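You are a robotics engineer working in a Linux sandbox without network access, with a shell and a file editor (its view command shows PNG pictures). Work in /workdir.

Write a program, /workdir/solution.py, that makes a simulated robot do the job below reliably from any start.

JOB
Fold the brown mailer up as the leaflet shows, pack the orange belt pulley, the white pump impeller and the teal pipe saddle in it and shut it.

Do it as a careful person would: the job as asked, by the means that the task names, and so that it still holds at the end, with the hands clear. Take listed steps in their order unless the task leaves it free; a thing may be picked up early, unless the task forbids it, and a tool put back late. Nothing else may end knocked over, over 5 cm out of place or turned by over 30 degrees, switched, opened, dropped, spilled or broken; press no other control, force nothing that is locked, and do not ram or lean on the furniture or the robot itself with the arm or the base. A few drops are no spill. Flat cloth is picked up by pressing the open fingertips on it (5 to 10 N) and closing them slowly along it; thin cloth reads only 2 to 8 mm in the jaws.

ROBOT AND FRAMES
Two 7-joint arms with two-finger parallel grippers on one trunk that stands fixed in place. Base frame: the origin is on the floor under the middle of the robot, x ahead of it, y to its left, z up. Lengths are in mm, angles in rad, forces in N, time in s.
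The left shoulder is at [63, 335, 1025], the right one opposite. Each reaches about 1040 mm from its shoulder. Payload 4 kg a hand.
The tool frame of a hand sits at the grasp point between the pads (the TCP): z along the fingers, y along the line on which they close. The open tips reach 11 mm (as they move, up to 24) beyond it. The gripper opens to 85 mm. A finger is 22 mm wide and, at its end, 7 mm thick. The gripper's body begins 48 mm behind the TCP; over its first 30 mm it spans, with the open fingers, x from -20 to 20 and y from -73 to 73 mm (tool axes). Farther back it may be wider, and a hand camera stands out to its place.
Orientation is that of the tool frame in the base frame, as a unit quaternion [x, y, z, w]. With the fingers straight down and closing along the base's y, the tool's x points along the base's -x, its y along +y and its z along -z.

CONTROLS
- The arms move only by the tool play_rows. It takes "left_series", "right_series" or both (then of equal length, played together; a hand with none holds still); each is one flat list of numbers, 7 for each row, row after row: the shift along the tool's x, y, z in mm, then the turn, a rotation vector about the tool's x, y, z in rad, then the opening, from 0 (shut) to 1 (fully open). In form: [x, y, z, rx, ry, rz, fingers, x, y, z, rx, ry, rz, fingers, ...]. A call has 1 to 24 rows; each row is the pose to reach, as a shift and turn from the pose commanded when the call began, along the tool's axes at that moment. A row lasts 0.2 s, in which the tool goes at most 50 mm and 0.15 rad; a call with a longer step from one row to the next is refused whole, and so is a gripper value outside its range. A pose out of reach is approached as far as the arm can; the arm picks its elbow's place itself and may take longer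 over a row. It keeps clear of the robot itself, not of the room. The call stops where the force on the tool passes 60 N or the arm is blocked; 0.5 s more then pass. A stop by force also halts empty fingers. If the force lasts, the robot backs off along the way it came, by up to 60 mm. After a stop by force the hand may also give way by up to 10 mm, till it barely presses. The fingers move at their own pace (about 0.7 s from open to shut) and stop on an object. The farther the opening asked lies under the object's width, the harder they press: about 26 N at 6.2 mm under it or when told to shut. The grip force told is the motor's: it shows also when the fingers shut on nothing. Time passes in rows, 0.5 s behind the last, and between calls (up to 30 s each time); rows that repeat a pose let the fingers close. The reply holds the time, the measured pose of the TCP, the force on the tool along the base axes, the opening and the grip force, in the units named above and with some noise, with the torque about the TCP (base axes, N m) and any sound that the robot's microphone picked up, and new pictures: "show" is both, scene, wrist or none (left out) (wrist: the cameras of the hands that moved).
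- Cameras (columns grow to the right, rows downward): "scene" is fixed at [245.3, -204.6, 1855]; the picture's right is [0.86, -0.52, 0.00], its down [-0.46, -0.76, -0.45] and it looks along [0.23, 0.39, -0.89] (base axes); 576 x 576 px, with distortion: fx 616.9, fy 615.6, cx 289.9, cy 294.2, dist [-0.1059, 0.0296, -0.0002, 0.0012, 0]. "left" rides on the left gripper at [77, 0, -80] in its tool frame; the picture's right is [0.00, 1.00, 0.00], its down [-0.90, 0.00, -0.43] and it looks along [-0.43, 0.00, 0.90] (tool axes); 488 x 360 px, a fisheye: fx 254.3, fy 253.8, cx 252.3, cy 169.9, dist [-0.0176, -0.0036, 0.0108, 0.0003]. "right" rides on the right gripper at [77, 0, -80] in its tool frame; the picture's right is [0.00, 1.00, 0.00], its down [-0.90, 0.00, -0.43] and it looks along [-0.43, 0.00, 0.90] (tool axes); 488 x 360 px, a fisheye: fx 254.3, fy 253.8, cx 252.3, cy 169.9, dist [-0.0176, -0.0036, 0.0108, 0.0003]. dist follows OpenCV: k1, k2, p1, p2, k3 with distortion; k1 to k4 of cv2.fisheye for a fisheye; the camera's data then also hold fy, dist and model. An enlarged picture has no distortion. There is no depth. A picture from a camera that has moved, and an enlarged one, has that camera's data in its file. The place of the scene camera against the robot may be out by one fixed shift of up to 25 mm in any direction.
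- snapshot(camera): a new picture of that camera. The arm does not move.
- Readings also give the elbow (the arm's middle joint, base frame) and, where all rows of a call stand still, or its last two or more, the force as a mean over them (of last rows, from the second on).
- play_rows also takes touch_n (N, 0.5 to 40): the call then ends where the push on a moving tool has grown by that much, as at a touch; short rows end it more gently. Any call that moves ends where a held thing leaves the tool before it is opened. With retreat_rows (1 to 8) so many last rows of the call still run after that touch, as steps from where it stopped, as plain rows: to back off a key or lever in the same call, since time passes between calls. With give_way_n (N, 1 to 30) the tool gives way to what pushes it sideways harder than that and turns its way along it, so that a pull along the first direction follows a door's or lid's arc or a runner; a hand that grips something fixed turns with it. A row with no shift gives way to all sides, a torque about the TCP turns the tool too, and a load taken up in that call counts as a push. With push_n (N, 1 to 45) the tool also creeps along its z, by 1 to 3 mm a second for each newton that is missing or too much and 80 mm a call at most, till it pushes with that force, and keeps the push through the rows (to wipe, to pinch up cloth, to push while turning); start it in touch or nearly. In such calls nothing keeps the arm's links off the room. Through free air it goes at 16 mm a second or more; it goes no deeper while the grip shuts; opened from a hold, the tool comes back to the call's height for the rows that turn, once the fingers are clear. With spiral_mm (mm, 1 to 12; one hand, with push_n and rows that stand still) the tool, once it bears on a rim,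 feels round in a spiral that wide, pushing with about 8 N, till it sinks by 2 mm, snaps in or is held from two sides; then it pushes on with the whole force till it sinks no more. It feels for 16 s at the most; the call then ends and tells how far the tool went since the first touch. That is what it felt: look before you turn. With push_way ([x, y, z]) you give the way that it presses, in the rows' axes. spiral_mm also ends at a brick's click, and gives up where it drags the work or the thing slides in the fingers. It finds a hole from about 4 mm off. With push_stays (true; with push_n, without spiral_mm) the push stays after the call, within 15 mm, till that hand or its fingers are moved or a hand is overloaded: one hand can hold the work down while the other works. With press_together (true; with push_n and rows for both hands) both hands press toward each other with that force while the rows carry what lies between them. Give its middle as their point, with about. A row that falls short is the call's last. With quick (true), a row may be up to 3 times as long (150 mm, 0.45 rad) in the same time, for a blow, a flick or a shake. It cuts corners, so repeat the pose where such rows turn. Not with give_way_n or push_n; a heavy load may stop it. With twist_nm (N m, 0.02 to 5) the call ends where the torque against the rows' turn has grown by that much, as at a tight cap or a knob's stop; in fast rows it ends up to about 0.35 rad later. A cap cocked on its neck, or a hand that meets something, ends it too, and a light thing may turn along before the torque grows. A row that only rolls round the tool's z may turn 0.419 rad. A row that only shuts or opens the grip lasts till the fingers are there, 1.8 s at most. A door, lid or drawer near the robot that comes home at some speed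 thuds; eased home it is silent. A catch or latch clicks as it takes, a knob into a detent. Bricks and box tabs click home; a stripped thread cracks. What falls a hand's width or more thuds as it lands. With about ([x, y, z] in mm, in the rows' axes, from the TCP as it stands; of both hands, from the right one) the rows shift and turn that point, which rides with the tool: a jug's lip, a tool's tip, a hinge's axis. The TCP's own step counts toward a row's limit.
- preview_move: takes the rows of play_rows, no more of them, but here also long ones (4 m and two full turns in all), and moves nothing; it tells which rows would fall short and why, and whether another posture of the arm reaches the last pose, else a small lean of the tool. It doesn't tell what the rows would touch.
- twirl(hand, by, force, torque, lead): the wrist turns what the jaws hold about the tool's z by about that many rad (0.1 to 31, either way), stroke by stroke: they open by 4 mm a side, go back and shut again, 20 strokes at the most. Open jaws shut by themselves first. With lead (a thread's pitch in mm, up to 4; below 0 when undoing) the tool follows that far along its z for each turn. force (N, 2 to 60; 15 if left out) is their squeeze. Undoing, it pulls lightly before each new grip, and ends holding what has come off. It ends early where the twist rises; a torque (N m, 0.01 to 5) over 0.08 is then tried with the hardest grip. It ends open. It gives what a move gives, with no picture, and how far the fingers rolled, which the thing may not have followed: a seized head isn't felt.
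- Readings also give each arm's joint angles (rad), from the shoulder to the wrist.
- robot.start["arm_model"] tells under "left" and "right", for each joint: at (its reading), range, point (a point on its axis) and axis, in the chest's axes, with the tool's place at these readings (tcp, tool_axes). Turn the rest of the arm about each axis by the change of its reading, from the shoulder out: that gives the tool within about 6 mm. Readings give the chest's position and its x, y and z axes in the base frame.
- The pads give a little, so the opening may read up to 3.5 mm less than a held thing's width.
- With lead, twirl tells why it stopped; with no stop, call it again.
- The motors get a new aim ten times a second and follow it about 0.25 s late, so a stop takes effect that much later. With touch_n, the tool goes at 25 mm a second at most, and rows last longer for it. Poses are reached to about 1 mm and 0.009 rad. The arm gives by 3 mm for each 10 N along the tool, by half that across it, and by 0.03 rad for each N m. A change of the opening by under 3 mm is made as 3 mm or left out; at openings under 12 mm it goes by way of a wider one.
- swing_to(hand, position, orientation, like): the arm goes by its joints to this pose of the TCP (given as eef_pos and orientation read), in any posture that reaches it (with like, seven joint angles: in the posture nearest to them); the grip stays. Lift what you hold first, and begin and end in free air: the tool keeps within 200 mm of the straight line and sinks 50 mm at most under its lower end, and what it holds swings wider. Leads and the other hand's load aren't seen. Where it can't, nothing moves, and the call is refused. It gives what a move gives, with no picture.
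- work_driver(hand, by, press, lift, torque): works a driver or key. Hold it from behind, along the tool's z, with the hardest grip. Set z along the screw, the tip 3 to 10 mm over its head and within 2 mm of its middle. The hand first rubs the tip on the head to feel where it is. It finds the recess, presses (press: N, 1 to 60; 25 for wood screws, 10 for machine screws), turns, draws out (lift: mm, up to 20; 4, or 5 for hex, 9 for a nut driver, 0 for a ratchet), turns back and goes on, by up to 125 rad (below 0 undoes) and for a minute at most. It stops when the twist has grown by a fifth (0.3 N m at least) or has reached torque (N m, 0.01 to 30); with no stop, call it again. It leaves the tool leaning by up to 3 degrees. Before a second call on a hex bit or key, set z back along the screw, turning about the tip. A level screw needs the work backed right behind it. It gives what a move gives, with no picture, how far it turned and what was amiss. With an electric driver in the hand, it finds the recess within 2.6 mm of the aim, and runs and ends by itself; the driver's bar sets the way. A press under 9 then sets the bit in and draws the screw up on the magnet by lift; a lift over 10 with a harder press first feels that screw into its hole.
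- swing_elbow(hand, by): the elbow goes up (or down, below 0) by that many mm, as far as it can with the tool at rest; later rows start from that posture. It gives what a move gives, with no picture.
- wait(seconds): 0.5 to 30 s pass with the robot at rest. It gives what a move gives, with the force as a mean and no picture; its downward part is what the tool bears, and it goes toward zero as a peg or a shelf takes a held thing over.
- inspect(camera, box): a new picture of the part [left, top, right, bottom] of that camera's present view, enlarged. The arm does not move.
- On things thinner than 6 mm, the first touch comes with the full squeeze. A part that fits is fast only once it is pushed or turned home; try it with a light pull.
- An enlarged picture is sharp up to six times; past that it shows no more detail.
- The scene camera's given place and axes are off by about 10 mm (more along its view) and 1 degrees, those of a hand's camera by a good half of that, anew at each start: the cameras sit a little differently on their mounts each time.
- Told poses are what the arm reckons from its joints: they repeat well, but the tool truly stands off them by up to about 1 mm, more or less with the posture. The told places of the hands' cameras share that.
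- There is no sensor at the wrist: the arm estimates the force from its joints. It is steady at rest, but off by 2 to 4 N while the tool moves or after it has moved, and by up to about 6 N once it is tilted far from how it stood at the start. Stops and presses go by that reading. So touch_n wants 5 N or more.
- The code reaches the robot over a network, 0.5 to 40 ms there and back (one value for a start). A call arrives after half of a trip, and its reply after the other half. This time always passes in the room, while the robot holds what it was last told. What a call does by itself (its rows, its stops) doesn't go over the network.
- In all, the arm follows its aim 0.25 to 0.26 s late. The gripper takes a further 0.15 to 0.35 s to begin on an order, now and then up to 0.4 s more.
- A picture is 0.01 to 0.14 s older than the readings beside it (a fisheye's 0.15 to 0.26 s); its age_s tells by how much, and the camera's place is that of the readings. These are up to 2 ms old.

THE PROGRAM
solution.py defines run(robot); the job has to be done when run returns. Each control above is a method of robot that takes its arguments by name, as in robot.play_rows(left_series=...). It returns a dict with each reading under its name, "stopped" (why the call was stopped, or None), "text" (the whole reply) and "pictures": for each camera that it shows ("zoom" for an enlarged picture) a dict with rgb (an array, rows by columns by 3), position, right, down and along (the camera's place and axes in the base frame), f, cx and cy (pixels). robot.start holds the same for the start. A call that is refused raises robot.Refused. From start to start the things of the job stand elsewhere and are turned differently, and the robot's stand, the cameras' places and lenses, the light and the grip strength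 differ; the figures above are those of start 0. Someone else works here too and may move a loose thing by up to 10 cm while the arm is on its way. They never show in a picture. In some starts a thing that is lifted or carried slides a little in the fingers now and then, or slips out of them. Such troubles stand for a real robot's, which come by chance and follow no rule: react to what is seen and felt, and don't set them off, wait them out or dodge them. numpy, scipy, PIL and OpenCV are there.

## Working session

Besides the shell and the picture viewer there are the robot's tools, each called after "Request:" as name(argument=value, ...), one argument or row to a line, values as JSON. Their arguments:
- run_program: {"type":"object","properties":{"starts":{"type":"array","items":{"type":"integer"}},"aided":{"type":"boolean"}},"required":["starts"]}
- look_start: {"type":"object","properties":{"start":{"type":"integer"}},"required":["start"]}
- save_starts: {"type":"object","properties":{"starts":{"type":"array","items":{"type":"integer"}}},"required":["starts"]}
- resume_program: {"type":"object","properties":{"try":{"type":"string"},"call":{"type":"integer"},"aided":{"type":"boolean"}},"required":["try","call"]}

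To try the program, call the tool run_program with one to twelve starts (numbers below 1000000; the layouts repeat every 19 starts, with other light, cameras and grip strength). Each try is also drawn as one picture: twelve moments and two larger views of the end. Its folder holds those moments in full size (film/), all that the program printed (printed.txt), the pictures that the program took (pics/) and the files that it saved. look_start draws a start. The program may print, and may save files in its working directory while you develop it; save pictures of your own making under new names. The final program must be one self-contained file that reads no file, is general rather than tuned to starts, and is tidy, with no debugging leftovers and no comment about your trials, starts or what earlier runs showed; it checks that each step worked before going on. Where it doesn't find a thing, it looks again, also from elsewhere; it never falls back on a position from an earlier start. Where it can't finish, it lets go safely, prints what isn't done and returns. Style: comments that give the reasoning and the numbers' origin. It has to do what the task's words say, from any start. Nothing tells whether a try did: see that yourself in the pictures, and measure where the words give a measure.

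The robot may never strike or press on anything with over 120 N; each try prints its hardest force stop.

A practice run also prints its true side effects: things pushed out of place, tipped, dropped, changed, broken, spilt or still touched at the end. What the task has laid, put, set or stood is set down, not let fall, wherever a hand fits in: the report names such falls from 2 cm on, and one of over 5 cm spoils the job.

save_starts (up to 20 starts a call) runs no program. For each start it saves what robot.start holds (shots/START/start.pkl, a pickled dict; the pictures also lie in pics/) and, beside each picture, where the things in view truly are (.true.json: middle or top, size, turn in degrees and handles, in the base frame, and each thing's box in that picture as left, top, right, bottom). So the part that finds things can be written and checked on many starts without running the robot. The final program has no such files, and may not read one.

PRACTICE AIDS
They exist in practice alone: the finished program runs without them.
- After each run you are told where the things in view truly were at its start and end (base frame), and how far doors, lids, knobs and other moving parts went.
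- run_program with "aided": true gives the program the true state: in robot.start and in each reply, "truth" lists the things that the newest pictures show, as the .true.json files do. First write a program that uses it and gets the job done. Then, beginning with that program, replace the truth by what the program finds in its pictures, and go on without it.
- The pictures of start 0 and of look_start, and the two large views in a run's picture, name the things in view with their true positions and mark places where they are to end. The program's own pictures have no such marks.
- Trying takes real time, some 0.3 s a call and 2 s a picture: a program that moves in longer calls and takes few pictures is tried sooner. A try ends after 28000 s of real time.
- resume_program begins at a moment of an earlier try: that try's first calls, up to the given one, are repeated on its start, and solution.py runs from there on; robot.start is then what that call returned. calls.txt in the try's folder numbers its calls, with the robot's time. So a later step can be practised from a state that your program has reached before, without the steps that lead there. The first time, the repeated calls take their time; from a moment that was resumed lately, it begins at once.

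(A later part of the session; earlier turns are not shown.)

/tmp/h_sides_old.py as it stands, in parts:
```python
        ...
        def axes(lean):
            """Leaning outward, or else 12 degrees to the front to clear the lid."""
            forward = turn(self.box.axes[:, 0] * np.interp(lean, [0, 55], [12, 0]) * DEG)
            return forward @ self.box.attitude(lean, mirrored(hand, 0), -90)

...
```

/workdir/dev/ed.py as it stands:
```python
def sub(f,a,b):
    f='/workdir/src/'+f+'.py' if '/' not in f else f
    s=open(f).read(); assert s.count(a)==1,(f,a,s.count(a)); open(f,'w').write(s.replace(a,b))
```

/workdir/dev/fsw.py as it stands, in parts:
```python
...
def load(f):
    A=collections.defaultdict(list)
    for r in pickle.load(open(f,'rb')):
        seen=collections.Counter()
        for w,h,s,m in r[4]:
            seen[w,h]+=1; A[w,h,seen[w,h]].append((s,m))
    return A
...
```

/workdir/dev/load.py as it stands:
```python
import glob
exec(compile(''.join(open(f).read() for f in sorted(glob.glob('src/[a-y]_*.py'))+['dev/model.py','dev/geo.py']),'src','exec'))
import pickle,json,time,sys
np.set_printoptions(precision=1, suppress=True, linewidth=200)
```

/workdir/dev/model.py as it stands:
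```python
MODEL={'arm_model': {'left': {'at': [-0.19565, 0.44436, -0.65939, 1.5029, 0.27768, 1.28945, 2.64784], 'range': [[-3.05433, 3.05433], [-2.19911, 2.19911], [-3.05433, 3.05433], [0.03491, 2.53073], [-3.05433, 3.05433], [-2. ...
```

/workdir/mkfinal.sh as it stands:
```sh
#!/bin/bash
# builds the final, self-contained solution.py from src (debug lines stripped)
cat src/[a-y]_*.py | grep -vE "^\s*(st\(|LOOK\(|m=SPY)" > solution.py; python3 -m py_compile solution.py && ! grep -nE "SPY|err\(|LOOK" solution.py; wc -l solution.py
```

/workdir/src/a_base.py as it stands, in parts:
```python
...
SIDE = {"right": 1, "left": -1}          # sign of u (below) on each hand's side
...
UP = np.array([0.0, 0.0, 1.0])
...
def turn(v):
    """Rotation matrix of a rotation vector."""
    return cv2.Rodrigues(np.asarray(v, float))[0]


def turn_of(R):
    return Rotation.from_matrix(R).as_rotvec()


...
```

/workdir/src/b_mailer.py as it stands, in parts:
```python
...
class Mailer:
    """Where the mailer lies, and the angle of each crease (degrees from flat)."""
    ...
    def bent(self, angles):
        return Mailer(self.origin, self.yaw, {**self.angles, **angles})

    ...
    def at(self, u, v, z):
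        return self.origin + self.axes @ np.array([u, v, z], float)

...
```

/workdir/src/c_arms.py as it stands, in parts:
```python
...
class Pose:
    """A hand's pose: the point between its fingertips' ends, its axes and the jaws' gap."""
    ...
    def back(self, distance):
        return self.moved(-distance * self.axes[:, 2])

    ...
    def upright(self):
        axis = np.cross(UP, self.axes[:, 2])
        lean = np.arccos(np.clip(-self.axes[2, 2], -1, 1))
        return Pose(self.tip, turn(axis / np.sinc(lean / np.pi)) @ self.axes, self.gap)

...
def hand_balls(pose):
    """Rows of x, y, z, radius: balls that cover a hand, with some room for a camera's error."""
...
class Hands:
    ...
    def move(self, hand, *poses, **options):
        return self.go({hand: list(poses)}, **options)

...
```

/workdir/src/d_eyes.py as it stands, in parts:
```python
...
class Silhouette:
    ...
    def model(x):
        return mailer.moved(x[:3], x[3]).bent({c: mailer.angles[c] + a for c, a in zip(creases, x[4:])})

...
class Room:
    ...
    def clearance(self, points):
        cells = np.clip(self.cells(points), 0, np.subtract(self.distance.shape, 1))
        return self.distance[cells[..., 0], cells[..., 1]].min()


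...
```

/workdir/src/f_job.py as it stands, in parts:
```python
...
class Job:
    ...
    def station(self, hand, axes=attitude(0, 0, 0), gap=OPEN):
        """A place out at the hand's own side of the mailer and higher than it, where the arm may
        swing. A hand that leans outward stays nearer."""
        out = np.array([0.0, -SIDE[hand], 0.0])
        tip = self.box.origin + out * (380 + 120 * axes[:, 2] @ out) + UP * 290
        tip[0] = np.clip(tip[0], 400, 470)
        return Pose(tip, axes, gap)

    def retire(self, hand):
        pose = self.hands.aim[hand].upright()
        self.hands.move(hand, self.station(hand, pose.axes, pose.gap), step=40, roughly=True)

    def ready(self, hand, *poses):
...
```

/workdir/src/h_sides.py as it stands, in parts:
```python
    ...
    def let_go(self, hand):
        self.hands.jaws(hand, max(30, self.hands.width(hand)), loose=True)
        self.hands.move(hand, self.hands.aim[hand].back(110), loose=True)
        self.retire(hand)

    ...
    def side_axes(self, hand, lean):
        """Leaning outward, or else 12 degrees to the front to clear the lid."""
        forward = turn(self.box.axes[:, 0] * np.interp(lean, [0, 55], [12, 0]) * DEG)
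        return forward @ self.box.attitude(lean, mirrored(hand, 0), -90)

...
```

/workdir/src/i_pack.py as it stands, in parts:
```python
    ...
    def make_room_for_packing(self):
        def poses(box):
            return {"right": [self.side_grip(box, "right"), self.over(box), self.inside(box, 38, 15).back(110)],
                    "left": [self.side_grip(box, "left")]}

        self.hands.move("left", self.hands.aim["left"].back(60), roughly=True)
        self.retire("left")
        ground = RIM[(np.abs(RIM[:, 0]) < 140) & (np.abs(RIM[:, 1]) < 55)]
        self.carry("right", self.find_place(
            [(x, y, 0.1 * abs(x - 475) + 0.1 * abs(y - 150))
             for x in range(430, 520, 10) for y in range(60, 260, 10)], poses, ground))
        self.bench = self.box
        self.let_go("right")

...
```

```bash
cd /workdir && python3 - <<'E'
exec(open('/workdir/dev/ed.py').read())
sub('f_job','''        pose = self.hands.aim[hand].upright()
        self.hands.move(hand, self.station(hand, pose.axes, pose.gap), step=40, roughly=True)
''','''        """Go to the station. A wrist that has rolled to within 0.5 rad of its stop turns back."""
        pose, roll = self.hands.aim[hand].upright(), self.hands.now[f"{hand}_joint angles"][6]
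        relief = -np.sign(roll) * (abs(roll) > self.hands.chains[hand].stops[6] - 0.5)
        self.hands.move(hand, self.station(hand, turn(UP * relief) @ pose.axes, pose.gap), step=40, roughly=True)
''')
E
time python3 dev/fake.py 2 2>&1 | tail -50 | cut -c1-170 | grep -v "overbend\|fold_ears\|hand_over"
```

```text
36 trials; layouts [0, 1, 2, 3, 4, 5, 6, 7, 8, 9, 11, 12, 13, 14, 15, 16, 17, 18]
take_front_wall/bring_to_edge/ready              l n36 stop<.2:0 q2<.2:2 [1.76 1.45 1.73 0.58 2.51 0.39 1.7 ] q2 0.19 mast 403 el 1335
fold_side/curl_side                              l n36 stop<.2:1 q2<.2:0 [1.76 0.84 2.11 0.28 1.83 0.46 0.1 ] q2 0.44 mast 348 el 1119
fold_side/curl_side                              r n36 stop<.2:0 q2<.2:0 [1.92 0.54 1.42 0.36 1.38 0.95 0.59] q2 0.70 mast 209 el 992
let_go                                           l n36 stop<.2:36 q2<.2:1 [1.33 1.46 1.61 0.09 2.09 1.01 0.  ] q2 0.20 mast 142 el 1337
let_go/retire                                    l n36 stop<.2:36 q2<.2:1 [1.33 1.35 1.27 0.1  2.2  0.24 0.  ] q2 0.18 mast 142 el 1296
fold_side/curl_side/peek                         l n36 stop<.2:11 q2<.2:0 [1.77 1.21 2.11 0.68 2.21 0.   0.35] q2 0.38 mast 433 el 1261
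fold_side/lock_side                              l n36 stop<.2:34 q2<.2:0 [1.75 0.96 1.97 0.17 1.83 0.46 0.  ] q2 0.21 mast 225 el 1164
make_room_for_packing                            l n36 stop<.2:35 q2<.2:9 [1.62 1.77 1.61 0.29 2.48 1.24 0.  ] q2 0.07 mast 218 el 1405
make_room_for_packing/retire                     l n36 stop<.2:36 q2<.2:11 [1.62 1.5  1.5  0.37 2.35 0.39 0.  ] q2 0.07 mast 218 el 1342
make_room_for_packing/let_go/retire              r n36 stop<.2:1 q2<.2:0 [2.16 1.49 1.56 0.65 1.86 0.47 0.16] q2 0.25 mast 259 el 1348
aim_at/sightings                                 r n36 stop<.2:1 q2<.2:0 [2.09 1.17 1.56 0.62 2.23 0.46 0.16] q2 0.28 mast 322 el 1244
aim_at                                           r n36 stop<.2:6 q2<.2:0 [1.99 0.8  1.39 0.03 1.5  0.03 0.63] q2 0.34 mast 389 el 1101
retire                                           r n36 stop<.2:4 q2<.2:0 [2.38 0.84 0.98 0.58 1.62 0.   0.13] q2 0.24 mast 327 el 1120
take_side/peek/ready                             l n36 stop<.2:36 q2<.2:0 [2.22 1.1  0.93 0.93 1.97 0.01 0.  ] q2 0.49 mast 391 el 1212
take_side/peek/ready SHORT                       l n36 stop<.2:36 q2<.2:0 [2.55 1.1  0.93 0.93 1.97 0.01 0.  ] q2 0.54 mast 391 el 1212
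take_side                                        l n36 stop<.2:36 q2<.2:34 [1.51 1.61 1.82 0.09 2.11 0.62 0.  ] q2 0.14 mast 163 el 1375
bend_tuck/peek/ready                             r n36 stop<.2:4 q2<.2:0 [2.18 1.05 0.98 0.76 1.95 0.   0.13] q2 0.26 mast 357 el 1203
bend_tuck                                        r n36 stop<.2:0 q2<.2:0 [2.26 0.51 1.83 0.55 1.44 0.71 1.01] q2 0.46 mast 443 el 982
fold_wing/peek/ready                             l n36 stop<.2:36 q2<.2:0 [1.85 1.11 0.93 0.95 1.99 0.   0.  ] q2 0.60 mast 372 el 1213
fold_wing/peek/ready SHORT                       l n36 stop<.2:36 q2<.2:0 [2.56 1.11 0.93 0.95 1.99 0.   0.  ] q2 0.63 mast 372 el 1213
shut_lid                                         r n36 stop<.2:0 q2<.2:0 [1.67 1.15 2.45 0.32 2.03 0.28 0.36] q2 0.36 mast 128 el 1232
real	3m3.990s
user	5m35.491s
sys	0m6.697s
```

```bash
cd /workdir && python3 - <<'E'
import pickle,numpy as np
np.set_printoptions(precision=2,suppress=True)
exec(open('dev/model.py').read()); print(MODEL['arm_model']['left']['axis'][6],MODEL['arm_model']['right']['axis'][6])
for f in ('/tmp/fake_old.pkl','/tmp/fake_src.pkl'):
    r=pickle.load(open(f,'rb'))[4]; last=None
    for w,l,_ in r[5]:
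        if ('make_room_for_packing' in w or 'take_side' in w or w.startswith('let_go') or 'fold_wing/peek' in w) and (last is None or np.abs(l-last).max()>0.01): print(w,l)
        last=l
    print()
E
```

```text
[-0.0001, 0.0, -1.0] [-0.0022, -0.0002, 1.0]
let_go [-0.83  0.5  -0.8   2.06 -0.17  0.77 -1.35]
let_go/retire [-0.94  0.38 -0.62  1.44  0.22  1.39 -1.25]
make_room_for_packing [ 1.28  0.22  1.21  2.11 -0.28  0.76 -3.03]
make_room_for_packing/retire [ 0.21  0.45  1.13  1.48 -0.41  1.46 -2.2 ]
take_side/peek/ready [ 0.35  0.46  1.13  1.48 -0.42  1.47 -2.34]
take_side/peek/ready [-0.53  0.58  0.14  1.32 -0.59  1.78 -2.34]
take_side/peek [-0.28  0.58  0.07  1.55 -0.69  1.43 -2.44]
take_side [ 0.7   0.38  0.34  2.36 -0.56 -0.   -2.89]
take_side [ 0.49  0.52  0.11  2.34 -0.52 -0.15 -2.92]
let_go [ 1.36  0.24  1.07  2.37 -0.44  0.25 -2.99]
let_go/retire [ 0.34  0.46  1.12  1.48 -0.41  1.46 -2.26]
fold_wing/peek/ready [-1.13  0.81 -1.07  1.3  -0.02  1.59  0.25]
fold_wing/peek [-0.89  0.83 -1.04  1.54 -0.04  1.19  0.12]

let_go [-0.83  0.5  -0.8   2.06 -0.17  0.77 -1.35]
let_go/retire [-0.94  0.38 -0.62  1.44  0.22  1.39 -1.25]
make_room_for_packing [ 1.28  0.22  1.21  2.11 -0.28  0.76 -3.03]
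make_room_for_packing/retire [ 0.3   0.57  1.39  1.49 -0.56  1.54 -3.05]
take_side/peek/ready [ 0.31  1.07  2.1   1.58 -1.04  2.   -3.05]
take_side/peek/ready [-0.53  0.58  0.14  1.32 -0.59  1.78 -2.34]
take_side/peek [-0.28  0.58  0.07  1.55 -0.69  1.43 -2.44]
take_side [ 0.7   0.38  0.34  2.36 -0.56 -0.   -2.89]
take_side [ 0.49  0.52  0.11  2.34 -0.52 -0.15 -2.92]
let_go [ 1.36  0.24  1.07  2.37 -0.44  0.25 -2.99]
let_go/retire [ 0.45  0.63  1.47  1.48 -0.63  1.59 -3.05]
fold_wing/peek/ready [ 0.37  1.08  2.1   1.56 -1.05  2.02 -3.05]
fold_wing/peek/ready [-1.13  0.81 -1.07  1.3  -0.02  1.59  0.25]
fold_wing/peek [-0.89  0.83 -1.04  1.54 -0.04  1.19  0.12]
```

```bash
cd /workdir && cp src_bak111/f_job.py src/f_job.py && python3 - <<'E'
exec(open('/workdir/dev/ed.py').read())
sub('i_pack','''        self.hands.move("left", self.hands.aim["left"].back(60), roughly=True)
''','')
sub('h_sides','''self.hands.aim[hand].back(110), loose=True)
        self.retire''','''self.hands.aim[hand].back(110), loose=True, roughly=True)
        self.retire''')
E
cat > dev/t115.py <<'E'
exec(open('dev/load.py').read())
job=Job.__new__(Job)
for x,y,lid in ((450,160,0),(405,330,5),(495,100,5),(450,160,12)):
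    b=Mailer([x,y,740],-90,{}).bent({'front':90,'back':89,'lid':lid,**{f'{h} {n}':a for h in SIDE for n,a in (('outer',90),('top',93),('inner',87),('front ear',90),('back ear',90))}}); job.box=b
    a=Pose(b.at(-84,-5,130),job.side_axes('left',0)); u=a.upright(); s=job.station('left',u.axes,0)
    def way(a,s): return [Pose(a.tip+(s.tip-a.tip)*k,a.axes@turn(turn_of(a.axes.T@s.axes)*k)) for k in np.linspace(0,1,15)]
    print([round(b.clearance(hand_balls(p))) for p in way(a,s)],[round(b.clearance(hand_balls(p))) for p in way(a.back(60),s)])
E
python3 dev/t115.py; python3 dev/fake.py 1 2>&1 | tail -50 | cut -c1-170 | grep  "make_room\|SHORT\|trials\|start"
```

```text
[45, 45, 46, 51, 61, 77, 95, 116, 137, 159, 182, 205, 228, 251, 275] [59, 63, 71, 83, 95, 106, 121, 137, 155, 173, 193, 213, 233, 254, 275]
[33, 37, 39, 45, 57, 73, 92, 113, 135, 157, 180, 203, 227, 250, 274] [47, 52, 61, 74, 90, 103, 118, 135, 152, 171, 191, 211, 232, 252, 274]
[33, 39, 42, 50, 62, 78, 98, 119, 140, 163, 186, 209, 232, 255, 279] [47, 53, 64, 78, 94, 108, 123, 140, 158, 177, 196, 216, 237, 258, 279]
[16, 19, 29, 38, 51, 69, 89, 111, 133, 156, 179, 202, 226, 249, 273] [29, 36, 48, 64, 83, 100, 115, 132, 151, 170, 190, 210, 231, 252, 273]
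18 trials; layouts [0, 1, 2, 3, 4, 5, 6, 7, 8, 9, 11, 12, 13, 14, 15, 16, 17, 18]
make_room_for_packing/retire                     l n18 stop<.2:17 q2<.2:0 [2.05 1.66 2.01 0.32 2.63 0.55 0.02] q2 0.22 mast 257 el 1387
```

```bash
cd /workdir && ./mkfinal.sh && cp solution.py solution_114.py && md5sum solution.py && cat > dev/fresh.py <<'E'
import glob,random,sys
used={int(d.split('start')[1]) for d in glob.glob('/workdir/runs/*_start*')}
out=[]
for lay in map(int,sys.argv[1:]):
    while True:
        s=random.randrange(1000,1000000)
        if s%19==lay and s not in used: out.append(s); break
print(out)
E
python3 dev/fresh.py 14 16 0 3 5 6 13 15 1 9 10 7
```

```text
1691 solution.py
302e23338722522c75a243a4b9ad6360  solution.py
[763605, 714568, 810654, 711971, 862852, 532595, 540012, 394892, 439566, 664629, 546374, 658908]
```

Request:
run_program(
  starts=[763605,714568,810654,711971,862852,532595,540012,394892,439566,664629,546374,658908],
)

```text
start 763605: the program ran to its end; ended at 856 s after 393 calls; force stops 0; side effects: none; picture: runs/114_start763605/film.png
truly, at the start (base frame, mm): brown mailer middle [416.0, 257.0, 741.0], turned -104.0 degrees; orange belt pulley middle [597.0, -94.0, 752.0], turned -150.0 degrees; brown mailer inside top [420.0, 256.0, 743.0], turned -104.0 degrees; white pump impeller middle [632.0, -155.0, 752.0], turned -150.0 degrees; teal pipe saddle middle [667.0, -215.0, 752.0], turned -150.0 degrees; grey order tray middle [632.0, -155.0, 744.0], turned -150.0 degrees; brown mailer back wall middle [499.0, 235.0, 741.0], turned to -0.0 degrees (shut 90.0, open 0.0); brown mailer left back ear middle [524.0, 340.0, 741.0], turned to 0.0 degrees (shut 90.0, open 0.0); brown mailer left outer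 wall middle [446.0, 375.0, 741.0], turned to -0.0 degrees (shut 90.0, open 0.0); brown mailer left wall top middle [455.0, 412.0, 741.0], turned to -0.0 degrees (shut 90.0, open 0.0); brown mailer front wall middle [333.0, 277.0, 741.0], turned to -0.0 degrees (shut 90.0, open 0.0); brown mailer left front ear middle [361.0, 382.0, 741.0], turned to -0.0 degrees (shut 90.0, open 0.0); brown mailer lid middle [580.0, 215.0, 741.0], turned to -0.0 degrees (shut 90.0, open 0.0); brown mailer left lid wing middle [604.0, 314.0, 741.0], turned to 0.0 degrees (shut 90.0, open 0.0); brown mailer left inner wall middle [464.0, 447.0, 741.0], turned to -0.0 degrees (shut 90.0, open 0.0); brown mailer right inner wall middle [367.0, 66.0, 741.0], turned to -0.0 degrees (shut 90.0, open 0.0)
truly, at the end (base frame, mm): brown mailer middle [481.0, 110.0, 741.0], turned -91.0 degrees; orange belt pulley middle [496.0, 69.0, 751.0], turned -30.0 degrees; brown mailer inside top [485.0, 110.0, 743.0], turned -91.0 degrees; teal pipe saddle middle [464.0, 111.0, 751.0], turned -91.0 degrees; grey order tray middle [632.0, -155.0, 744.0], turned -150.0 degrees; brown mailer left wall top middle [482.0, 195.0, 809.0], turned to 93.0 degrees (shut 90.0, open 0.0); brown mailer right wall top middle [480.0, 25.0, 809.0], turned to 90.7 degrees (shut 90.0, open 0.0); brown mailer left outer wall middle [483.0, 198.0, 776.0], turned to 89.6 degrees (shut 90.0, open 0.0); brown mailer right outer wall middle [480.0, 21.0, 776.0], turned to 89.6 degrees (shut 90.0, open 0.0); brown mailer left lid wing middle [484.0, 187.0, 782.0], turned to 89.4 degrees (shut 90.0, open 0.0); brown mailer right lid wing middle [482.0, 33.0, 782.0], turned to 89.8 degrees (shut 90.0, open 0.0); brown mailer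 left inner wall middle [482.0, 191.0, 776.0], turned to 86.4 degrees (shut 90.0, open 0.0); brown mailer right inner wall middle [480.0, 29.0, 776.0], turned to 88.7 degrees (shut 90.0, open 0.0); blue cloth middle [713.0, 665.0, 763.0], its own corners [[637.0, 689.0, 741.0], [644.0, 576.0, 747.0], [791.0, 699.0, 741.0], [698.0, 727.0, 758.0]], 21% lying open
truly, parts that move: brown mailer back wall turns from 90 (shut) to 0 (open) degrees: -0 at the start, -0 to 152.5 on the way, 91.1 at the end; brown mailer left back ear turns from 90 (shut) to 0 (open) degrees: 0 at the start, -43.9 to 154.9 on the way, 89.5 at the end; brown mailer left outer wall turns from 90 (shut) to 0 (open) degrees: -0 at the start, -0 to 90.3 on the way, 89.6 at the end; brown mailer left wall top turns from 90 (shut) to 0 (open) degrees: -0 at the start, -0 to 98.8 on the way, 93 at the end; brown mailer front wall turns from 90 (shut) to 0 (open) degrees: -0 at the start, -16.2 to 90.5 on the way, 89.3 at the end; brown mailer left front ear turns from 90 (shut) to 0 (open) degrees: -0 at the start, -0 to 156.4 on the way, 89.5 at the end; brown mailer lid turns from 90 (shut) to 0 (open) degrees: -0 at the start, -28.3 to 91.5 on the way, 91.4 at the end; brown mailer left lid wing turns from 90 (shut) to 0 (open) degrees: 0 at the start, 0 to 153.2 on the way, 89.4 at the end
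The mailer is folded, packed and shut.

start 714568: the program ran to its end; ended at 849 s after 391 calls; force stops 0; side effects: none; picture: runs/114_start714568/film.png
truly, at the start (base frame, mm): brown mailer middle [432.0, 213.0, 741.0], turned -121.0 degrees; orange belt pulley middle [469.0, -156.0, 752.0], turned -101.0 degrees; brown mailer inside top [435.0, 211.0, 743.0], turned -121.0 degrees; white pump impeller middle [538.0, -169.0, 752.0], turned -101.0 degrees; teal pipe saddle middle [606.0, -183.0, 752.0], turned -101.0 degrees; grey order tray middle [538.0, -169.0, 744.0], turned -101.0 degrees; brown mailer left outer wall middle [496.0, 318.0, 741.0], turned to -0.0 degrees (shut 90.0, open 0.0); brown mailer left back ear middle [560.0, 261.0, 741.0], turned to 0.0 degrees (shut 90.0, open 0.0); brown mailer left wall top middle [515.0, 350.0, 741.0], turned to -0.0 degrees (shut 90.0, open 0.0); brown mailer back wall middle [505.0, 168.0, 741.0], turned to -0.0 degrees (shut 90.0, open 0.0); brown mailer left front ear middle [416.0, 349.0, 741.0], turned to -0.0 degrees (shut 90.0, open 0.0); brown mailer front wall middle [359.0, 258.0, 741.0], turned to 0.0 degrees (shut 90.0, open 0.0); brown mailer left inner wall middle [534.0, 381.0, 741.0], turned to -0.0 degrees (shut 90.0, open 0.0); brown mailer right lid wing middle [522.0, 38.0, 741.0], turned to 0.0 degrees (shut 90.0, open 0.0); brown mailer left lid wing middle [629.0, 212.0, 741.0], turned to 0.0 degrees (shut 90.0, open 0.0); brown mailer lid middle [576.0, 125.0, 741.0], turned to -0.0 degrees (shut 90.0, open 0.0)
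truly, at the end (base frame, mm): brown mailer middle [483.0, 112.0, 741.0], turned -90.0 degrees; orange belt pulley middle [499.0, 74.0, 751.0], turned -71.0 degrees; brown mailer inside top [487.0, 112.0, 743.0], turned -90.0 degrees; teal pipe saddle middle [455.0, 114.0, 751.0], turned 90.0 degrees; grey order tray middle [538.0, -169.0, 744.0], turned -101.0 degrees; brown mailer left wall top middle [484.0, 197.0, 809.0], turned to 93.1 degrees (shut 90.0, open 0.0); brown mailer right wall top middle [483.0, 26.0, 809.0], turned to 91.3 degrees (shut 90.0, open 0.0); brown mailer left outer wall middle [484.0, 200.0, 776.0], turned to 89.6 degrees (shut 90.0, open 0.0); brown mailer right outer wall middle [483.0, 23.0, 776.0], turned to 89.6 degrees (shut 90.0, open 0.0); brown mailer left lid wing middle [485.0, 189.0, 785.0], turned to 89.1 degrees (shut 90.0, open 0.0); brown mailer right lid wing middle [483.0, 34.0, 785.0], turned to 89.4 degrees (shut 90.0, open 0.0); brown mailer left inner wall middle [484.0, 193.0, 776.0], turned to 86.3 degrees (shut 90.0, open 0.0); brown mailer right inner wall middle [483.0, 30.0, 776.0], turned to 88.1 degrees (shut 90.0, open 0.0); blue cloth middle [713.0, 665.0, 763.0], its own corners [[637.0, 689.0, 741.0], [644.0, 576.0, 747.0], [791.0, 699.0, 741.0], [698.0, 727.0, 758.0]], 21% lying open
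truly, parts that move: brown mailer left outer wall turns from 90 (shut) to 0 (open) degrees: -0 at the start, -0 to 90.4 on the way, 89.6 at the end; brown mailer left back ear turns from 90 (shut) to 0 (open) degrees: 0 at the start, -45.4 to 151.6 on the way, 89.5 at the end; brown mailer left wall top turns from 90 (shut) to 0 (open) degrees: -0 at the start, -0 to 98.2 on the way, 93.1 at the end; brown mailer back wall turns from 90 (shut) to 0 (open) degrees: -0 at the start, -0.2 to 152.9 on the way, 91.1 at the end; brown mailer left front ear turns from 90 (shut) to 0 (open) degrees: -0 at the start, -0 to 161 on the way, 89.5 at the end; brown mailer front wall turns from 90 (shut) to 0 (open) degrees: 0 at the start, -17.6 to 90.2 on the way, 89.2 at the end; brown mailer left inner wall turns from 90 (shut) to 0 (open) degrees: -0 at the start, -0 to 110 on the way, 86.3 at the end; brown mailer right lid wing turns from 90 (shut) to 0 (open) degrees: 0 at the start, -12.7 to 153.5 on the way, 89.4 at the end
The mailer is folded, packed and shut.

start 810654: the program ran to its end; ended at 875 s after 393 calls; force stops 0; side effects: none; picture: runs/114_start810654/film.png
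truly, at the start (base frame, mm): brown mailer middle [462.0, 342.0, 741.0], turned -118.0 degrees; orange belt pulley middle [661.0, -88.0, 752.0], turned 99.0 degrees; brown mailer inside top [466.0, 340.0, 743.0], turned -118.0 degrees; white pump impeller middle [592.0, -99.0, 752.0], turned 99.0 degrees; teal pipe saddle middle [524.0, -110.0, 752.0], turned 99.0 degrees; brown mailer left back ear middle [586.0, 398.0, 741.0], turned to 0.0 degrees (shut 90.0, open 0.0); brown mailer left outer wall middle [519.0, 450.0, 741.0], turned to -0.0 degrees (shut 90.0, open 0.0); brown mailer left wall top middle [536.0, 484.0, 741.0], turned to -0.0 degrees (shut 90.0, open 0.0); brown mailer back wall middle [538.0, 302.0, 741.0], turned to -0.0 degrees (shut 90.0, open 0.0); brown mailer left inner wall middle [553.0, 516.0, 741.0], turned to -0.0 degrees (shut 90.0, open 0.0); brown mailer left front ear middle [437.0, 476.0, 741.0], turned to -0.0 degrees (shut 90.0, open 0.0); brown mailer left lid wing middle [659.0, 354.0, 741.0], turned to 0.0 degrees (shut 90.0, open 0.0); brown mailer front wall middle [387.0, 381.0, 741.0], turned to 0.0 degrees (shut 90.0, open 0.0); brown mailer lid middle [612.0, 263.0, 741.0], turned to -0.0 degrees (shut 90.0, open 0.0); brown mailer right back ear middle [487.0, 207.0, 741.0], turned to 0.0 degrees (shut 90.0, open 0.0); brown mailer right outer wall middle [406.0, 233.0, 741.0], turned to -0.0 degrees (shut 90.0, open 0.0)
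truly, at the end (base frame, mm): brown mailer middle [481.0, 112.0, 741.0], turned -91.0 degrees; orange belt pulley middle [495.0, 73.0, 751.0], turned 153.0 degrees; brown mailer inside top [485.0, 112.0, 743.0], turned -91.0 degrees; teal pipe saddle middle [463.0, 112.0, 751.0], turned -91.0 degrees; grey order tray middle [592.0, -99.0, 744.0], turned 99.0 degrees; brown mailer right wall top middle [480.0, 26.0, 809.0], turned to 91.8 degrees (shut 90.0, open 0.0); brown mailer left wall top middle [481.0, 197.0, 809.0], turned to 92.4 degrees (shut 90.0, open 0.0); brown mailer right outer wall middle [480.0, 23.0, 776.0], turned to 89.6 degrees (shut 90.0, open 0.0); brown mailer left outer wall middle [482.0, 200.0, 776.0], turned to 89.6 degrees (shut 90.0, open 0.0); brown mailer right lid wing middle [482.0, 34.0, 782.0], turned to 89.1 degrees (shut 90.0, open 0.0); brown mailer right front ear middle [451.0, 27.0, 774.0], turned to 89.4 degrees (shut 90.0, open 0.0); brown mailer left lid wing middle [483.0, 189.0, 782.0], turned to 89.1 degrees (shut 90.0, open 0.0); brown mailer right inner wall middle [480.0, 30.0, 776.0], turned to 87.6 degrees (shut 90.0, open 0.0); brown mailer left inner wall middle [481.0, 193.0, 776.0], turned to 86.9 degrees (shut 90.0, open 0.0); blue cloth middle [714.0, 715.0, 763.0], its own corners [[637.0, 738.0, 741.0], [644.0, 626.0, 747.0], [791.0, 749.0, 741.0], [698.0, 776.0, 758.0]], 21% lying open
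truly, parts that move: brown mailer left back ear turns from 90 (shut) to 0 (open) degrees: 0 at the start, -47.4 to 158.4 on the way, 89.5 at the end; brown mailer left outer wall turns from 90 (shut) to 0 (open) degrees: -0 at the start, -0 to 90.4 on the way, 89.6 at the end; brown mailer left wall top turns from 90 (shut) to 0 (open) degrees: -0 at the start, -0 to 98.5 on the way, 92.4 at the end; brown mailer back wall turns from 90 (shut) to 0 (open) degrees: -0 at the start, -0.2 to 153.4 on the way, 91.1 at the end; brown mailer left inner wall turns from 90 (shut) to 0 (open) degrees: -0 at the start, -0 to 109.8 on the way, 86.9 at the end; brown mailer left front ear turns from 90 (shut) to 0 (open) degrees: -0 at the start, -0 to 156.4 on the way, 89.4 at the end; brown mailer left lid wing turns from 90 (shut) to 0 (open) degrees: 0 at the start, 0 to 151 on the way, 89.1 at the end; brown mailer front wall turns from 90 (shut) to 0 (open) degrees: 0 at the start, -16.5 to 90.8 on the way, 89.3 at the end
The mailer is folded, packed and shut.

start 711971: the program ran to its end; ended at 862 s after 394 calls; force stops 0; side effects: none; picture: runs/114_start711971/film.png
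truly, at the start (base frame, mm): brown mailer middle [453.0, 190.0, 741.0], turned -115.0 degrees; orange belt pulley middle [531.0, -239.0, 752.0], turned 4.0 degrees; brown mailer inside top [457.0, 188.0, 743.0], turned -115.0 degrees; white pump impeller middle [526.0, -169.0, 752.0], turned 4.0 degrees; teal pipe saddle middle [522.0, -100.0, 752.0], turned 4.0 degrees; grey order tray middle [526.0, -169.0, 744.0], turned 4.0 degrees; brown mailer right outer wall middle [401.0, 79.0, 741.0], turned to -0.0 degrees (shut 90.0, open 0.0); brown mailer front wall middle [376.0, 226.0, 741.0], turned to 0.0 degrees (shut 90.0, open 0.0); brown mailer right lid wing middle [563.0, 26.0, 741.0], turned to 0.0 degrees (shut 90.0, open 0.0); brown mailer back wall middle [531.0, 154.0, 741.0], turned to -0.0 degrees (shut 90.0, open 0.0); brown mailer right front ear middle [331.0, 128.0, 741.0], turned to -0.0 degrees (shut 90.0, open 0.0); brown mailer right back ear middle [483.0, 57.0, 741.0], turned to 0.0 degrees (shut 90.0, open 0.0); brown mailer right wall top middle [385.0, 45.0, 741.0], turned to -0.0 degrees (shut 90.0, open 0.0); brown mailer right inner wall middle [370.0, 12.0, 741.0], turned to -0.0 degrees (shut 90.0, open 0.0); brown mailer left outer wall middle [505.0, 301.0, 741.0], turned to -0.0 degrees (shut 90.0, open 0.0); brown mailer left front ear middle [423.0, 323.0, 741.0], turned to -0.0 degrees (shut 90.0, open 0.0)
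truly, at the end (base frame, mm): brown mailer middle [483.0, 122.0, 741.0], turned -91.0 degrees; orange belt pulley middle [498.0, 82.0, 751.0], turned 60.0 degrees; brown mailer inside top [487.0, 122.0, 743.0], turned -91.0 degrees; teal pipe saddle middle [468.0, 124.0, 751.0], turned -92.0 degrees; grey order tray middle [526.0, -169.0, 744.0], turned 4.0 degrees; brown mailer right wall top middle [481.0, 37.0, 810.0], turned to 89.9 degrees (shut 90.0, open 0.0); brown mailer left wall top middle [485.0, 207.0, 809.0], turned to 92.8 degrees (shut 90.0, open 0.0); brown mailer left outer wall middle [485.0, 210.0, 776.0], turned to 89.6 degrees (shut 90.0, open 0.0); brown mailer right lid wing middle [483.0, 44.0, 783.0], turned to 89.1 degrees (shut 90.0, open 0.0); brown mailer right inner wall middle [481.0, 40.0, 776.0], turned to 89.5 degrees (shut 90.0, open 0.0); brown mailer left lid wing middle [486.0, 199.0, 783.0], turned to 89.1 degrees (shut 90.0, open 0.0); brown mailer left inner wall middle [485.0, 203.0, 776.0], turned to 86.6 degrees (shut 90.0, open 0.0); blue cloth middle [713.0, 665.0, 763.0], its own corners [[637.0, 689.0, 741.0], [644.0, 576.0, 747.0], [791.0, 699.0, 741.0], [698.0, 727.0, 758.0]], 21% lying open
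truly, parts that move: brown mailer right outer wall turns from 90 (shut) to 0 (open) degrees: -0 at the start, -0.2 to 90.4 on the way, 89.6 at the end; brown mailer front wall turns from 90 (shut) to 0 (open) degrees: 0 at the start, -17 to 90.9 on the way, 89.3 at the end; brown mailer right lid wing turns from 90 (shut) to 0 (open) degrees: 0 at the start, -11.8 to 151.3 on the way, 89.1 at the end; brown mailer back wall turns from 90 (shut) to 0 (open) degrees: -0 at the start, -0.4 to 153 on the way, 91.1 at the end; brown mailer right front ear turns from 90 (shut) to 0 (open) degrees: -0 at the start, -0 to 154.9 on the way, 89.5 at the end; brown mailer right back ear turns from 90 (shut) to 0 (open) degrees: 0 at the start, -45.8 to 155.9 on the way, 89.5 at the end; brown mailer right wall top turns from 90 (shut) to 0 (open) degrees: -0 at the start, -0 to 97.7 on the way, 89.9 at the end; brown mailer right inner wall turns from 90 (shut) to 0 (open) degrees: -0 at the start, -0 to 109.4 on the way, 89.5 at the end
The mailer is folded, packed and shut.

start 862852: the program ran to its end; ended at 865 s after 392 calls; force stops 0; side effects: none; picture: runs/114_start862852/film.png
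truly, at the start (base frame, mm): brown mailer middle [444.0, 212.0, 741.0], turned -93.0 degrees; orange belt pulley middle [442.0, -139.0, 752.0], turned -95.0 degrees; brown mailer inside top [448.0, 212.0, 743.0], turned -93.0 degrees; white pump impeller middle [512.0, -146.0, 752.0], turned -95.0 degrees; teal pipe saddle middle [581.0, -152.0, 752.0], turned -95.0 degrees; brown mailer left back ear middle [533.0, 315.0, 741.0], turned to 0.0 degrees (shut 90.0, open 0.0); brown mailer left lid wing middle [617.0, 306.0, 741.0], turned to 0.0 degrees (shut 90.0, open 0.0); brown mailer left outer wall middle [449.0, 334.0, 741.0], turned to -0.0 degrees (shut 90.0, open 0.0); brown mailer back wall middle [529.0, 208.0, 741.0], turned to -0.0 degrees (shut 90.0, open 0.0); brown mailer left wall top middle [451.0, 371.0, 741.0], turned to -0.0 degrees (shut 90.0, open 0.0); brown mailer lid middle [613.0, 204.0, 741.0], turned to -0.0 degrees (shut 90.0, open 0.0); brown mailer left inner wall middle [453.0, 408.0, 741.0], turned to -0.0 degrees (shut 90.0, open 0.0); grey order tray middle [512.0, -146.0, 744.0], turned -95.0 degrees; brown mailer left front ear middle [365.0, 323.0, 741.0], turned to -0.0 degrees (shut 90.0, open 0.0); brown mailer tuck flap middle [693.0, 200.0, 741.0], turned to -0.0 degrees (shut 90.0, open 0.0); brown mailer front wall middle [359.0, 216.0, 741.0], turned to 0.0 degrees (shut 90.0, open 0.0)
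truly, at the end (base frame, mm): brown mailer middle [482.0, 108.0, 741.0], turned -91.0 degrees; orange belt pulley middle [498.0, 66.0, 751.0], turned -67.0 degrees; brown mailer inside top [486.0, 108.0, 743.0], turned -91.0 degrees; teal pipe saddle middle [453.0, 108.0, 751.0], turned 90.0 degrees; grey order tray middle [512.0, -146.0, 744.0], turned -95.0 degrees; brown mailer right wall top middle [481.0, 23.0, 809.0], turned to 91.1 degrees (shut 90.0, open 0.0); brown mailer left wall top middle [483.0, 193.0, 809.0], turned to 93.2 degrees (shut 90.0, open 0.0); blue cloth middle [714.0, 615.0, 763.0], its own corners [[637.0, 638.0, 741.0], [644.0, 526.0, 747.0], [791.0, 649.0, 741.0], [698.0, 676.0, 758.0]], 21% lying open; brown mailer right outer wall middle [481.0, 19.0, 776.0], turned to 89.6 degrees (shut 90.0, open 0.0); brown mailer left outer wall middle [483.0, 196.0, 776.0], turned to 89.6 degrees (shut 90.0, open 0.0); brown mailer right lid wing middle [483.0, 31.0, 782.0], turned to 89.7 degrees (shut 90.0, open 0.0); brown mailer left lid wing middle [485.0, 185.0, 782.0], turned to 89.2 degrees (shut 90.0, open 0.0); brown mailer right inner wall middle [481.0, 26.0, 776.0], turned to 88.3 degrees (shut 90.0, open 0.0); brown mailer left inner wall middle [483.0, 189.0, 776.0], turned to 86.2 degrees (shut 90.0, open 0.0)
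truly, parts that move: brown mailer left back ear turns from 90 (shut) to 0 (open) degrees: 0 at the start, -46.1 to 155.2 on the way, 89.5 at the end; brown mailer left lid wing turns from 90 (shut) to 0 (open) degrees: 0 at the start, 0 to 153.2 on the way, 89.2 at the end; brown mailer left outer wall turns from 90 (shut) to 0 (open) degrees: -0 at the start, -0 to 90.3 on the way, 89.6 at the end; brown mailer back wall turns from 90 (shut) to 0 (open) degrees: -0 at the start, -0.4 to 153.1 on the way, 91.1 at the end; brown mailer left wall top turns from 90 (shut) to 0 (open) degrees: -0 at the start, -0 to 98.3 on the way, 93.2 at the end; brown mailer lid turns from 90 (shut) to 0 (open) degrees: -0 at the start, -29.7 to 91.5 on the way, 91.4 at the end; brown mailer left inner wall turns from 90 (shut) to 0 (open) degrees: -0 at the start, -0 to 109.6 on the way, 86.2 at the end; brown mailer left front ear turns from 90 (shut) to 0 (open) degrees: -0 at the start, -0 to 157.2 on the way, 89.4 at the end
The mailer is folded, packed and shut.

start 532595: the program ran to its end; ended at 837 s after 392 calls; force stops 0; side effects: none; picture: runs/114_start532595/film.png
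truly, at the start (base frame, mm): brown mailer middle [447.0, 66.0, 741.0], turned -102.0 degrees; orange belt pulley middle [626.0, -198.0, 752.0], turned 135.0 degrees; brown mailer inside top [451.0, 65.0, 743.0], turned -102.0 degrees; white pump impeller middle [576.0, -248.0, 752.0], turned 135.0 degrees; teal pipe saddle middle [527.0, -296.0, 752.0], turned 135.0 degrees; grey order tray middle [576.0, -248.0, 744.0], turned 135.0 degrees; brown mailer right inner wall middle [407.0, -127.0, 741.0], turned to -0.0 degrees (shut 90.0, open 0.0); brown mailer right wall top middle [414.0, -91.0, 741.0], turned to -0.0 degrees (shut 90.0, open 0.0); brown mailer right back ear middle [507.0, -57.0, 741.0], turned to 0.0 degrees (shut 90.0, open 0.0); brown mailer left outer wall middle [471.0, 185.0, 741.0], turned to -0.0 degrees (shut 90.0, open 0.0); brown mailer right outer wall middle [422.0, -54.0, 741.0], turned to -0.0 degrees (shut 90.0, open 0.0); brown mailer left front ear middle [386.0, 188.0, 741.0], turned to -0.0 degrees (shut 90.0, open 0.0); brown mailer front wall middle [363.0, 83.0, 741.0], turned to 0.0 degrees (shut 90.0, open 0.0); brown mailer right lid wing middle [591.0, -69.0, 741.0], turned to 0.0 degrees (shut 90.0, open 0.0); brown mailer left wall top middle [479.0, 222.0, 741.0], turned to -0.0 degrees (shut 90.0, open 0.0); brown mailer left back ear middle [551.0, 154.0, 741.0], turned to 0.0 degrees (shut 90.0, open 0.0)
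truly, at the end (base frame, mm): brown mailer middle [484.0, 110.0, 741.0], turned -90.0 degrees; orange belt pulley middle [500.0, 71.0, 751.0], turned -169.0 degrees; brown mailer inside top [488.0, 110.0, 743.0], turned -90.0 degrees; teal pipe saddle middle [472.0, 112.0, 751.0], turned -91.0 degrees; grey order tray middle [576.0, -248.0, 744.0], turned 135.0 degrees; brown mailer right wall top middle [484.0, 25.0, 810.0], turned to 90.2 degrees (shut 90.0, open 0.0); brown mailer left wall top middle [485.0, 195.0, 809.0], turned to 92.3 degrees (shut 90.0, open 0.0); blue cloth middle [714.0, 565.0, 763.0], its own corners [[637.0, 589.0, 741.0], [644.0, 476.0, 747.0], [791.0, 599.0, 741.0], [698.0, 627.0, 758.0]], 21% lying open; brown mailer left outer wall middle [485.0, 199.0, 776.0], turned to 89.6 degrees (shut 90.0, open 0.0); brown mailer right outer wall middle [484.0, 22.0, 776.0], turned to 89.6 degrees (shut 90.0, open 0.0); brown mailer left lid wing middle [487.0, 188.0, 782.0], turned to 89.1 degrees (shut 90.0, open 0.0); brown mailer right lid wing middle [486.0, 33.0, 782.0], turned to 89.1 degrees (shut 90.0, open 0.0); brown mailer right inner wall middle [484.0, 29.0, 776.0], turned to 89.2 degrees (shut 90.0, open 0.0); brown mailer left inner wall middle [485.0, 192.0, 776.0], turned to 87.1 degrees (shut 90.0, open 0.0)
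truly, parts that move: brown mailer right inner wall turns from 90 (shut) to 0 (open) degrees: -0 at the start, -0 to 109 on the way, 89.2 at the end; brown mailer right wall top turns from 90 (shut) to 0 (open) degrees: -0 at the start, -0 to 97.3 on the way, 90.2 at the end; brown mailer right back ear turns from 90 (shut) to 0 (open) degrees: 0 at the start, -43.7 to 161.1 on the way, 89.4 at the end; brown mailer left outer wall turns from 90 (shut) to 0 (open) degrees: -0 at the start, -0 to 90.3 on the way, 89.6 at the end; brown mailer right outer wall turns from 90 (shut) to 0 (open) degrees: -0 at the start, -0 to 90.4 on the way, 89.6 at the end; brown mailer left front ear turns from 90 (shut) to 0 (open) degrees: -0 at the start, -0 to 153 on the way, 89.5 at the end; brown mailer front wall turns from 90 (shut) to 0 (open) degrees: 0 at the start, -17.1 to 90.3 on the way, 89.4 at the end; brown mailer right lid wing turns from 90 (shut) to 0 (open) degrees: 0 at the start, -10.4 to 152 on the way, 89.1 at the end
The mailer is folded, packed and shut.

start 540012: the program ran to its end; ended at 834 s after 394 calls; force stops 0; side effects: none; picture: runs/114_start540012/film.png
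truly, at the start (base frame, mm): brown mailer middle [502.0, 78.0, 741.0], turned -108.0 degrees; orange belt pulley middle [444.0, -357.0, 752.0], turned -32.0 degrees; brown mailer inside top [506.0, 76.0, 743.0], turned -108.0 degrees; white pump impeller middle [481.0, -298.0, 752.0], turned -32.0 degrees; teal pipe saddle middle [518.0, -239.0, 752.0], turned -32.0 degrees; brown mailer right front ear middle [389.0, 0.0, 741.0], turned to -0.0 degrees (shut 90.0, open 0.0); brown mailer front wall middle [421.0, 103.0, 741.0], turned to 0.0 degrees (shut 90.0, open 0.0); grey order tray middle [481.0, -298.0, 744.0], turned -32.0 degrees; brown mailer right outer wall middle [465.0, -39.0, 741.0], turned to -0.0 degrees (shut 90.0, open 0.0); brown mailer right wall top middle [454.0, -75.0, 741.0], turned to -0.0 degrees (shut 90.0, open 0.0); brown mailer right inner wall middle [443.0, -110.0, 741.0], turned to -0.0 degrees (shut 90.0, open 0.0); brown mailer left front ear middle [454.0, 206.0, 741.0], turned to -0.0 degrees (shut 90.0, open 0.0); brown mailer right back ear middle [550.0, -50.0, 741.0], turned to 0.0 degrees (shut 90.0, open 0.0); brown mailer back wall middle [583.0, 52.0, 741.0], turned to -0.0 degrees (shut 90.0, open 0.0); brown mailer left outer wall middle [539.0, 194.0, 741.0], turned to -0.0 degrees (shut 90.0, open 0.0); brown mailer left wall top middle [550.0, 230.0, 741.0], turned to -0.0 degrees (shut 90.0, open 0.0)
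truly, at the end (base frame, mm): brown mailer middle [483.0, 104.0, 741.0], turned -91.0 degrees; orange belt pulley middle [498.0, 62.0, 751.0], turned 22.0 degrees; brown mailer inside top [487.0, 104.0, 743.0], turned -91.0 degrees; teal pipe saddle middle [459.0, 105.0, 751.0], turned 90.0 degrees; grey order tray middle [481.0, -298.0, 744.0], turned -32.0 degrees; blue cloth middle [714.0, 515.0, 763.0], its own corners [[637.0, 539.0, 741.0], [644.0, 426.0, 747.0], [791.0, 549.0, 741.0], [698.0, 577.0, 758.0]], 21% lying open; brown mailer right wall top middle [482.0, 19.0, 809.0], turned to 90.8 degrees (shut 90.0, open 0.0); brown mailer left wall top middle [484.0, 189.0, 809.0], turned to 92.9 degrees (shut 90.0, open 0.0); brown mailer right outer wall middle [482.0, 16.0, 776.0], turned to 89.6 degrees (shut 90.0, open 0.0); brown mailer left outer wall middle [484.0, 193.0, 776.0], turned to 89.6 degrees (shut 90.0, open 0.0); brown mailer right lid wing middle [484.0, 27.0, 782.0], turned to 89.6 degrees (shut 90.0, open 0.0); brown mailer right inner wall middle [482.0, 23.0, 776.0], turned to 88.6 degrees (shut 90.0, open 0.0); brown mailer left lid wing middle [486.0, 182.0, 782.0], turned to 89.1 degrees (shut 90.0, open 0.0); brown mailer left inner wall middle [484.0, 186.0, 776.0], turned to 86.5 degrees (shut 90.0, open 0.0)
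truly, parts that move: brown mailer right front ear turns from 90 (shut) to 0 (open) degrees: -0 at the start, -0 to 153.4 on the way, 89.4 at the end; brown mailer front wall turns from 90 (shut) to 0 (open) degrees: 0 at the start, -17.2 to 90.5 on the way, 89.3 at the end; brown mailer right outer wall turns from 90 (shut) to 0 (open) degrees: -0 at the start, -0 to 90.4 on the way, 89.6 at the end; brown mailer right wall top turns from 90 (shut) to 0 (open) degrees: -0 at the start, -0 to 97.6 on the way, 90.8 at the end; brown mailer right inner wall turns from 90 (shut) to 0 (open) degrees: -0 at the start, -0 to 106.8 on the way, 88.6 at the end; brown mailer left front ear turns from 90 (shut) to 0 (open) degrees: -0 at the start, -0 to 155.3 on the way, 89.4 at the end; brown mailer right back ear turns from 90 (shut) to 0 (open) degrees: 0 at the start, -46.9 to 159.2 on the way, 89.5 at the end; brown mailer back wall turns from 90 (shut) to 0 (open) degrees: -0 at the start, -0 to 153.3 on the way, 91.1 at the end
The mailer is folded, packed and shut.

start 394892: the program ran to its end; ended at 845 s after 392 calls; force stops 0; side effects: none; picture: runs/114_start394892/film.png
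truly, at the start (base frame, mm): brown mailer middle [479.0, 160.0, 741.0], turned -87.0 degrees; orange belt pulley middle [561.0, -140.0, 752.0], turned -89.0 degrees; brown mailer inside top [483.0, 160.0, 743.0], turned -87.0 degrees; white pump impeller middle [631.0, -139.0, 752.0], turned -89.0 degrees; teal pipe saddle middle [701.0, -137.0, 752.0], turned -89.0 degrees; brown mailer front wall middle [394.0, 155.0, 741.0], turned to 0.0 degrees (shut 90.0, open 0.0); brown mailer left front ear middle [389.0, 263.0, 741.0], turned to -0.0 degrees (shut 90.0, open 0.0); brown mailer left outer wall middle [472.0, 282.0, 741.0], turned to -0.0 degrees (shut 90.0, open 0.0); brown mailer right front ear middle [401.0, 48.0, 741.0], turned to -0.0 degrees (shut 90.0, open 0.0); grey order tray middle [631.0, -139.0, 744.0], turned -89.0 degrees; brown mailer back wall middle [564.0, 165.0, 741.0], turned to -0.0 degrees (shut 90.0, open 0.0); brown mailer left wall top middle [469.0, 320.0, 741.0], turned to -0.0 degrees (shut 90.0, open 0.0); brown mailer right outer wall middle [486.0, 38.0, 741.0], turned to -0.0 degrees (shut 90.0, open 0.0); brown mailer left back ear middle [556.0, 273.0, 741.0], turned to 0.0 degrees (shut 90.0, open 0.0); brown mailer right inner wall middle [491.0, -36.0, 741.0], turned to -0.0 degrees (shut 90.0, open 0.0); brown mailer left inner wall middle [467.0, 356.0, 741.0], turned to -0.0 degrees (shut 90.0, open 0.0)
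truly, at the end (base frame, mm): brown mailer middle [483.0, 110.0, 741.0], turned -91.0 degrees; orange belt pulley middle [496.0, 69.0, 751.0], turned -67.0 degrees; brown mailer inside top [487.0, 110.0, 743.0], turned -91.0 degrees; teal pipe saddle middle [459.0, 112.0, 751.0], turned 89.0 degrees; grey order tray middle [631.0, -139.0, 744.0], turned -89.0 degrees; brown mailer right wall top middle [482.0, 25.0, 809.0], turned to 90.5 degrees (shut 90.0, open 0.0); brown mailer left wall top middle [484.0, 195.0, 809.0], turned to 93.3 degrees (shut 90.0, open 0.0); blue cloth middle [713.0, 615.0, 763.0], its own corners [[637.0, 639.0, 741.0], [644.0, 526.0, 747.0], [791.0, 649.0, 741.0], [698.0, 677.0, 758.0]], 21% lying open; brown mailer right outer wall middle [482.0, 21.0, 776.0], turned to 89.6 degrees (shut 90.0, open 0.0); brown mailer left outer wall middle [484.0, 198.0, 776.0], turned to 89.6 degrees (shut 90.0, open 0.0); brown mailer right lid wing middle [483.0, 33.0, 785.0], turned to 90.9 degrees (shut 90.0, open 0.0); brown mailer left lid wing middle [485.0, 187.0, 785.0], turned to 89.2 degrees (shut 90.0, open 0.0); brown mailer right front ear middle [453.0, 25.0, 774.0], turned to 89.5 degrees (shut 90.0, open 0.0); brown mailer right inner wall middle [482.0, 28.0, 776.0], turned to 88.9 degrees (shut 90.0, open 0.0); brown mailer left inner wall middle [484.0, 191.0, 776.0], turned to 86.1 degrees (shut 90.0, open 0.0)
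truly, parts that move: brown mailer front wall turns from 90 (shut) to 0 (open) degrees: 0 at the start, -17.6 to 90.9 on the way, 89.8 at the end; brown mailer left front ear turns from 90 (shut) to 0 (open) degrees: -0 at the start, -0 to 155.5 on the way, 89.5 at the end; brown mailer left outer wall turns from 90 (shut) to 0 (open) degrees: -0 at the start, -0 to 90.4 on the way, 89.6 at the end; brown mailer right front ear turns from 90 (shut) to 0 (open) degrees: -0 at the start, -0 to 154.7 on the way, 89.5 at the end; brown mailer back wall turns from 90 (shut) to 0 (open) degrees: -0 at the start, -0 to 153.7 on the way, 90.6 at the end; brown mailer left wall top turns from 90 (shut) to 0 (open) degrees: -0 at the start, -0 to 99.4 on the way, 93.3 at the end; brown mailer right outer wall turns from 90 (shut) to 0 (open) degrees: -0 at the start, -0.5 to 90.4 on the way, 89.6 at the end; brown mailer left back ear turns from 90 (shut) to 0 (open) degrees: 0 at the start, -48.5 to 156.9 on the way, 89.5 at the end
The mailer is folded, packed and shut.

start 439566: the program ran to its end; ended at 837 s after 392 calls; force stops 0; side effects: none; picture: runs/114_start439566/film.png
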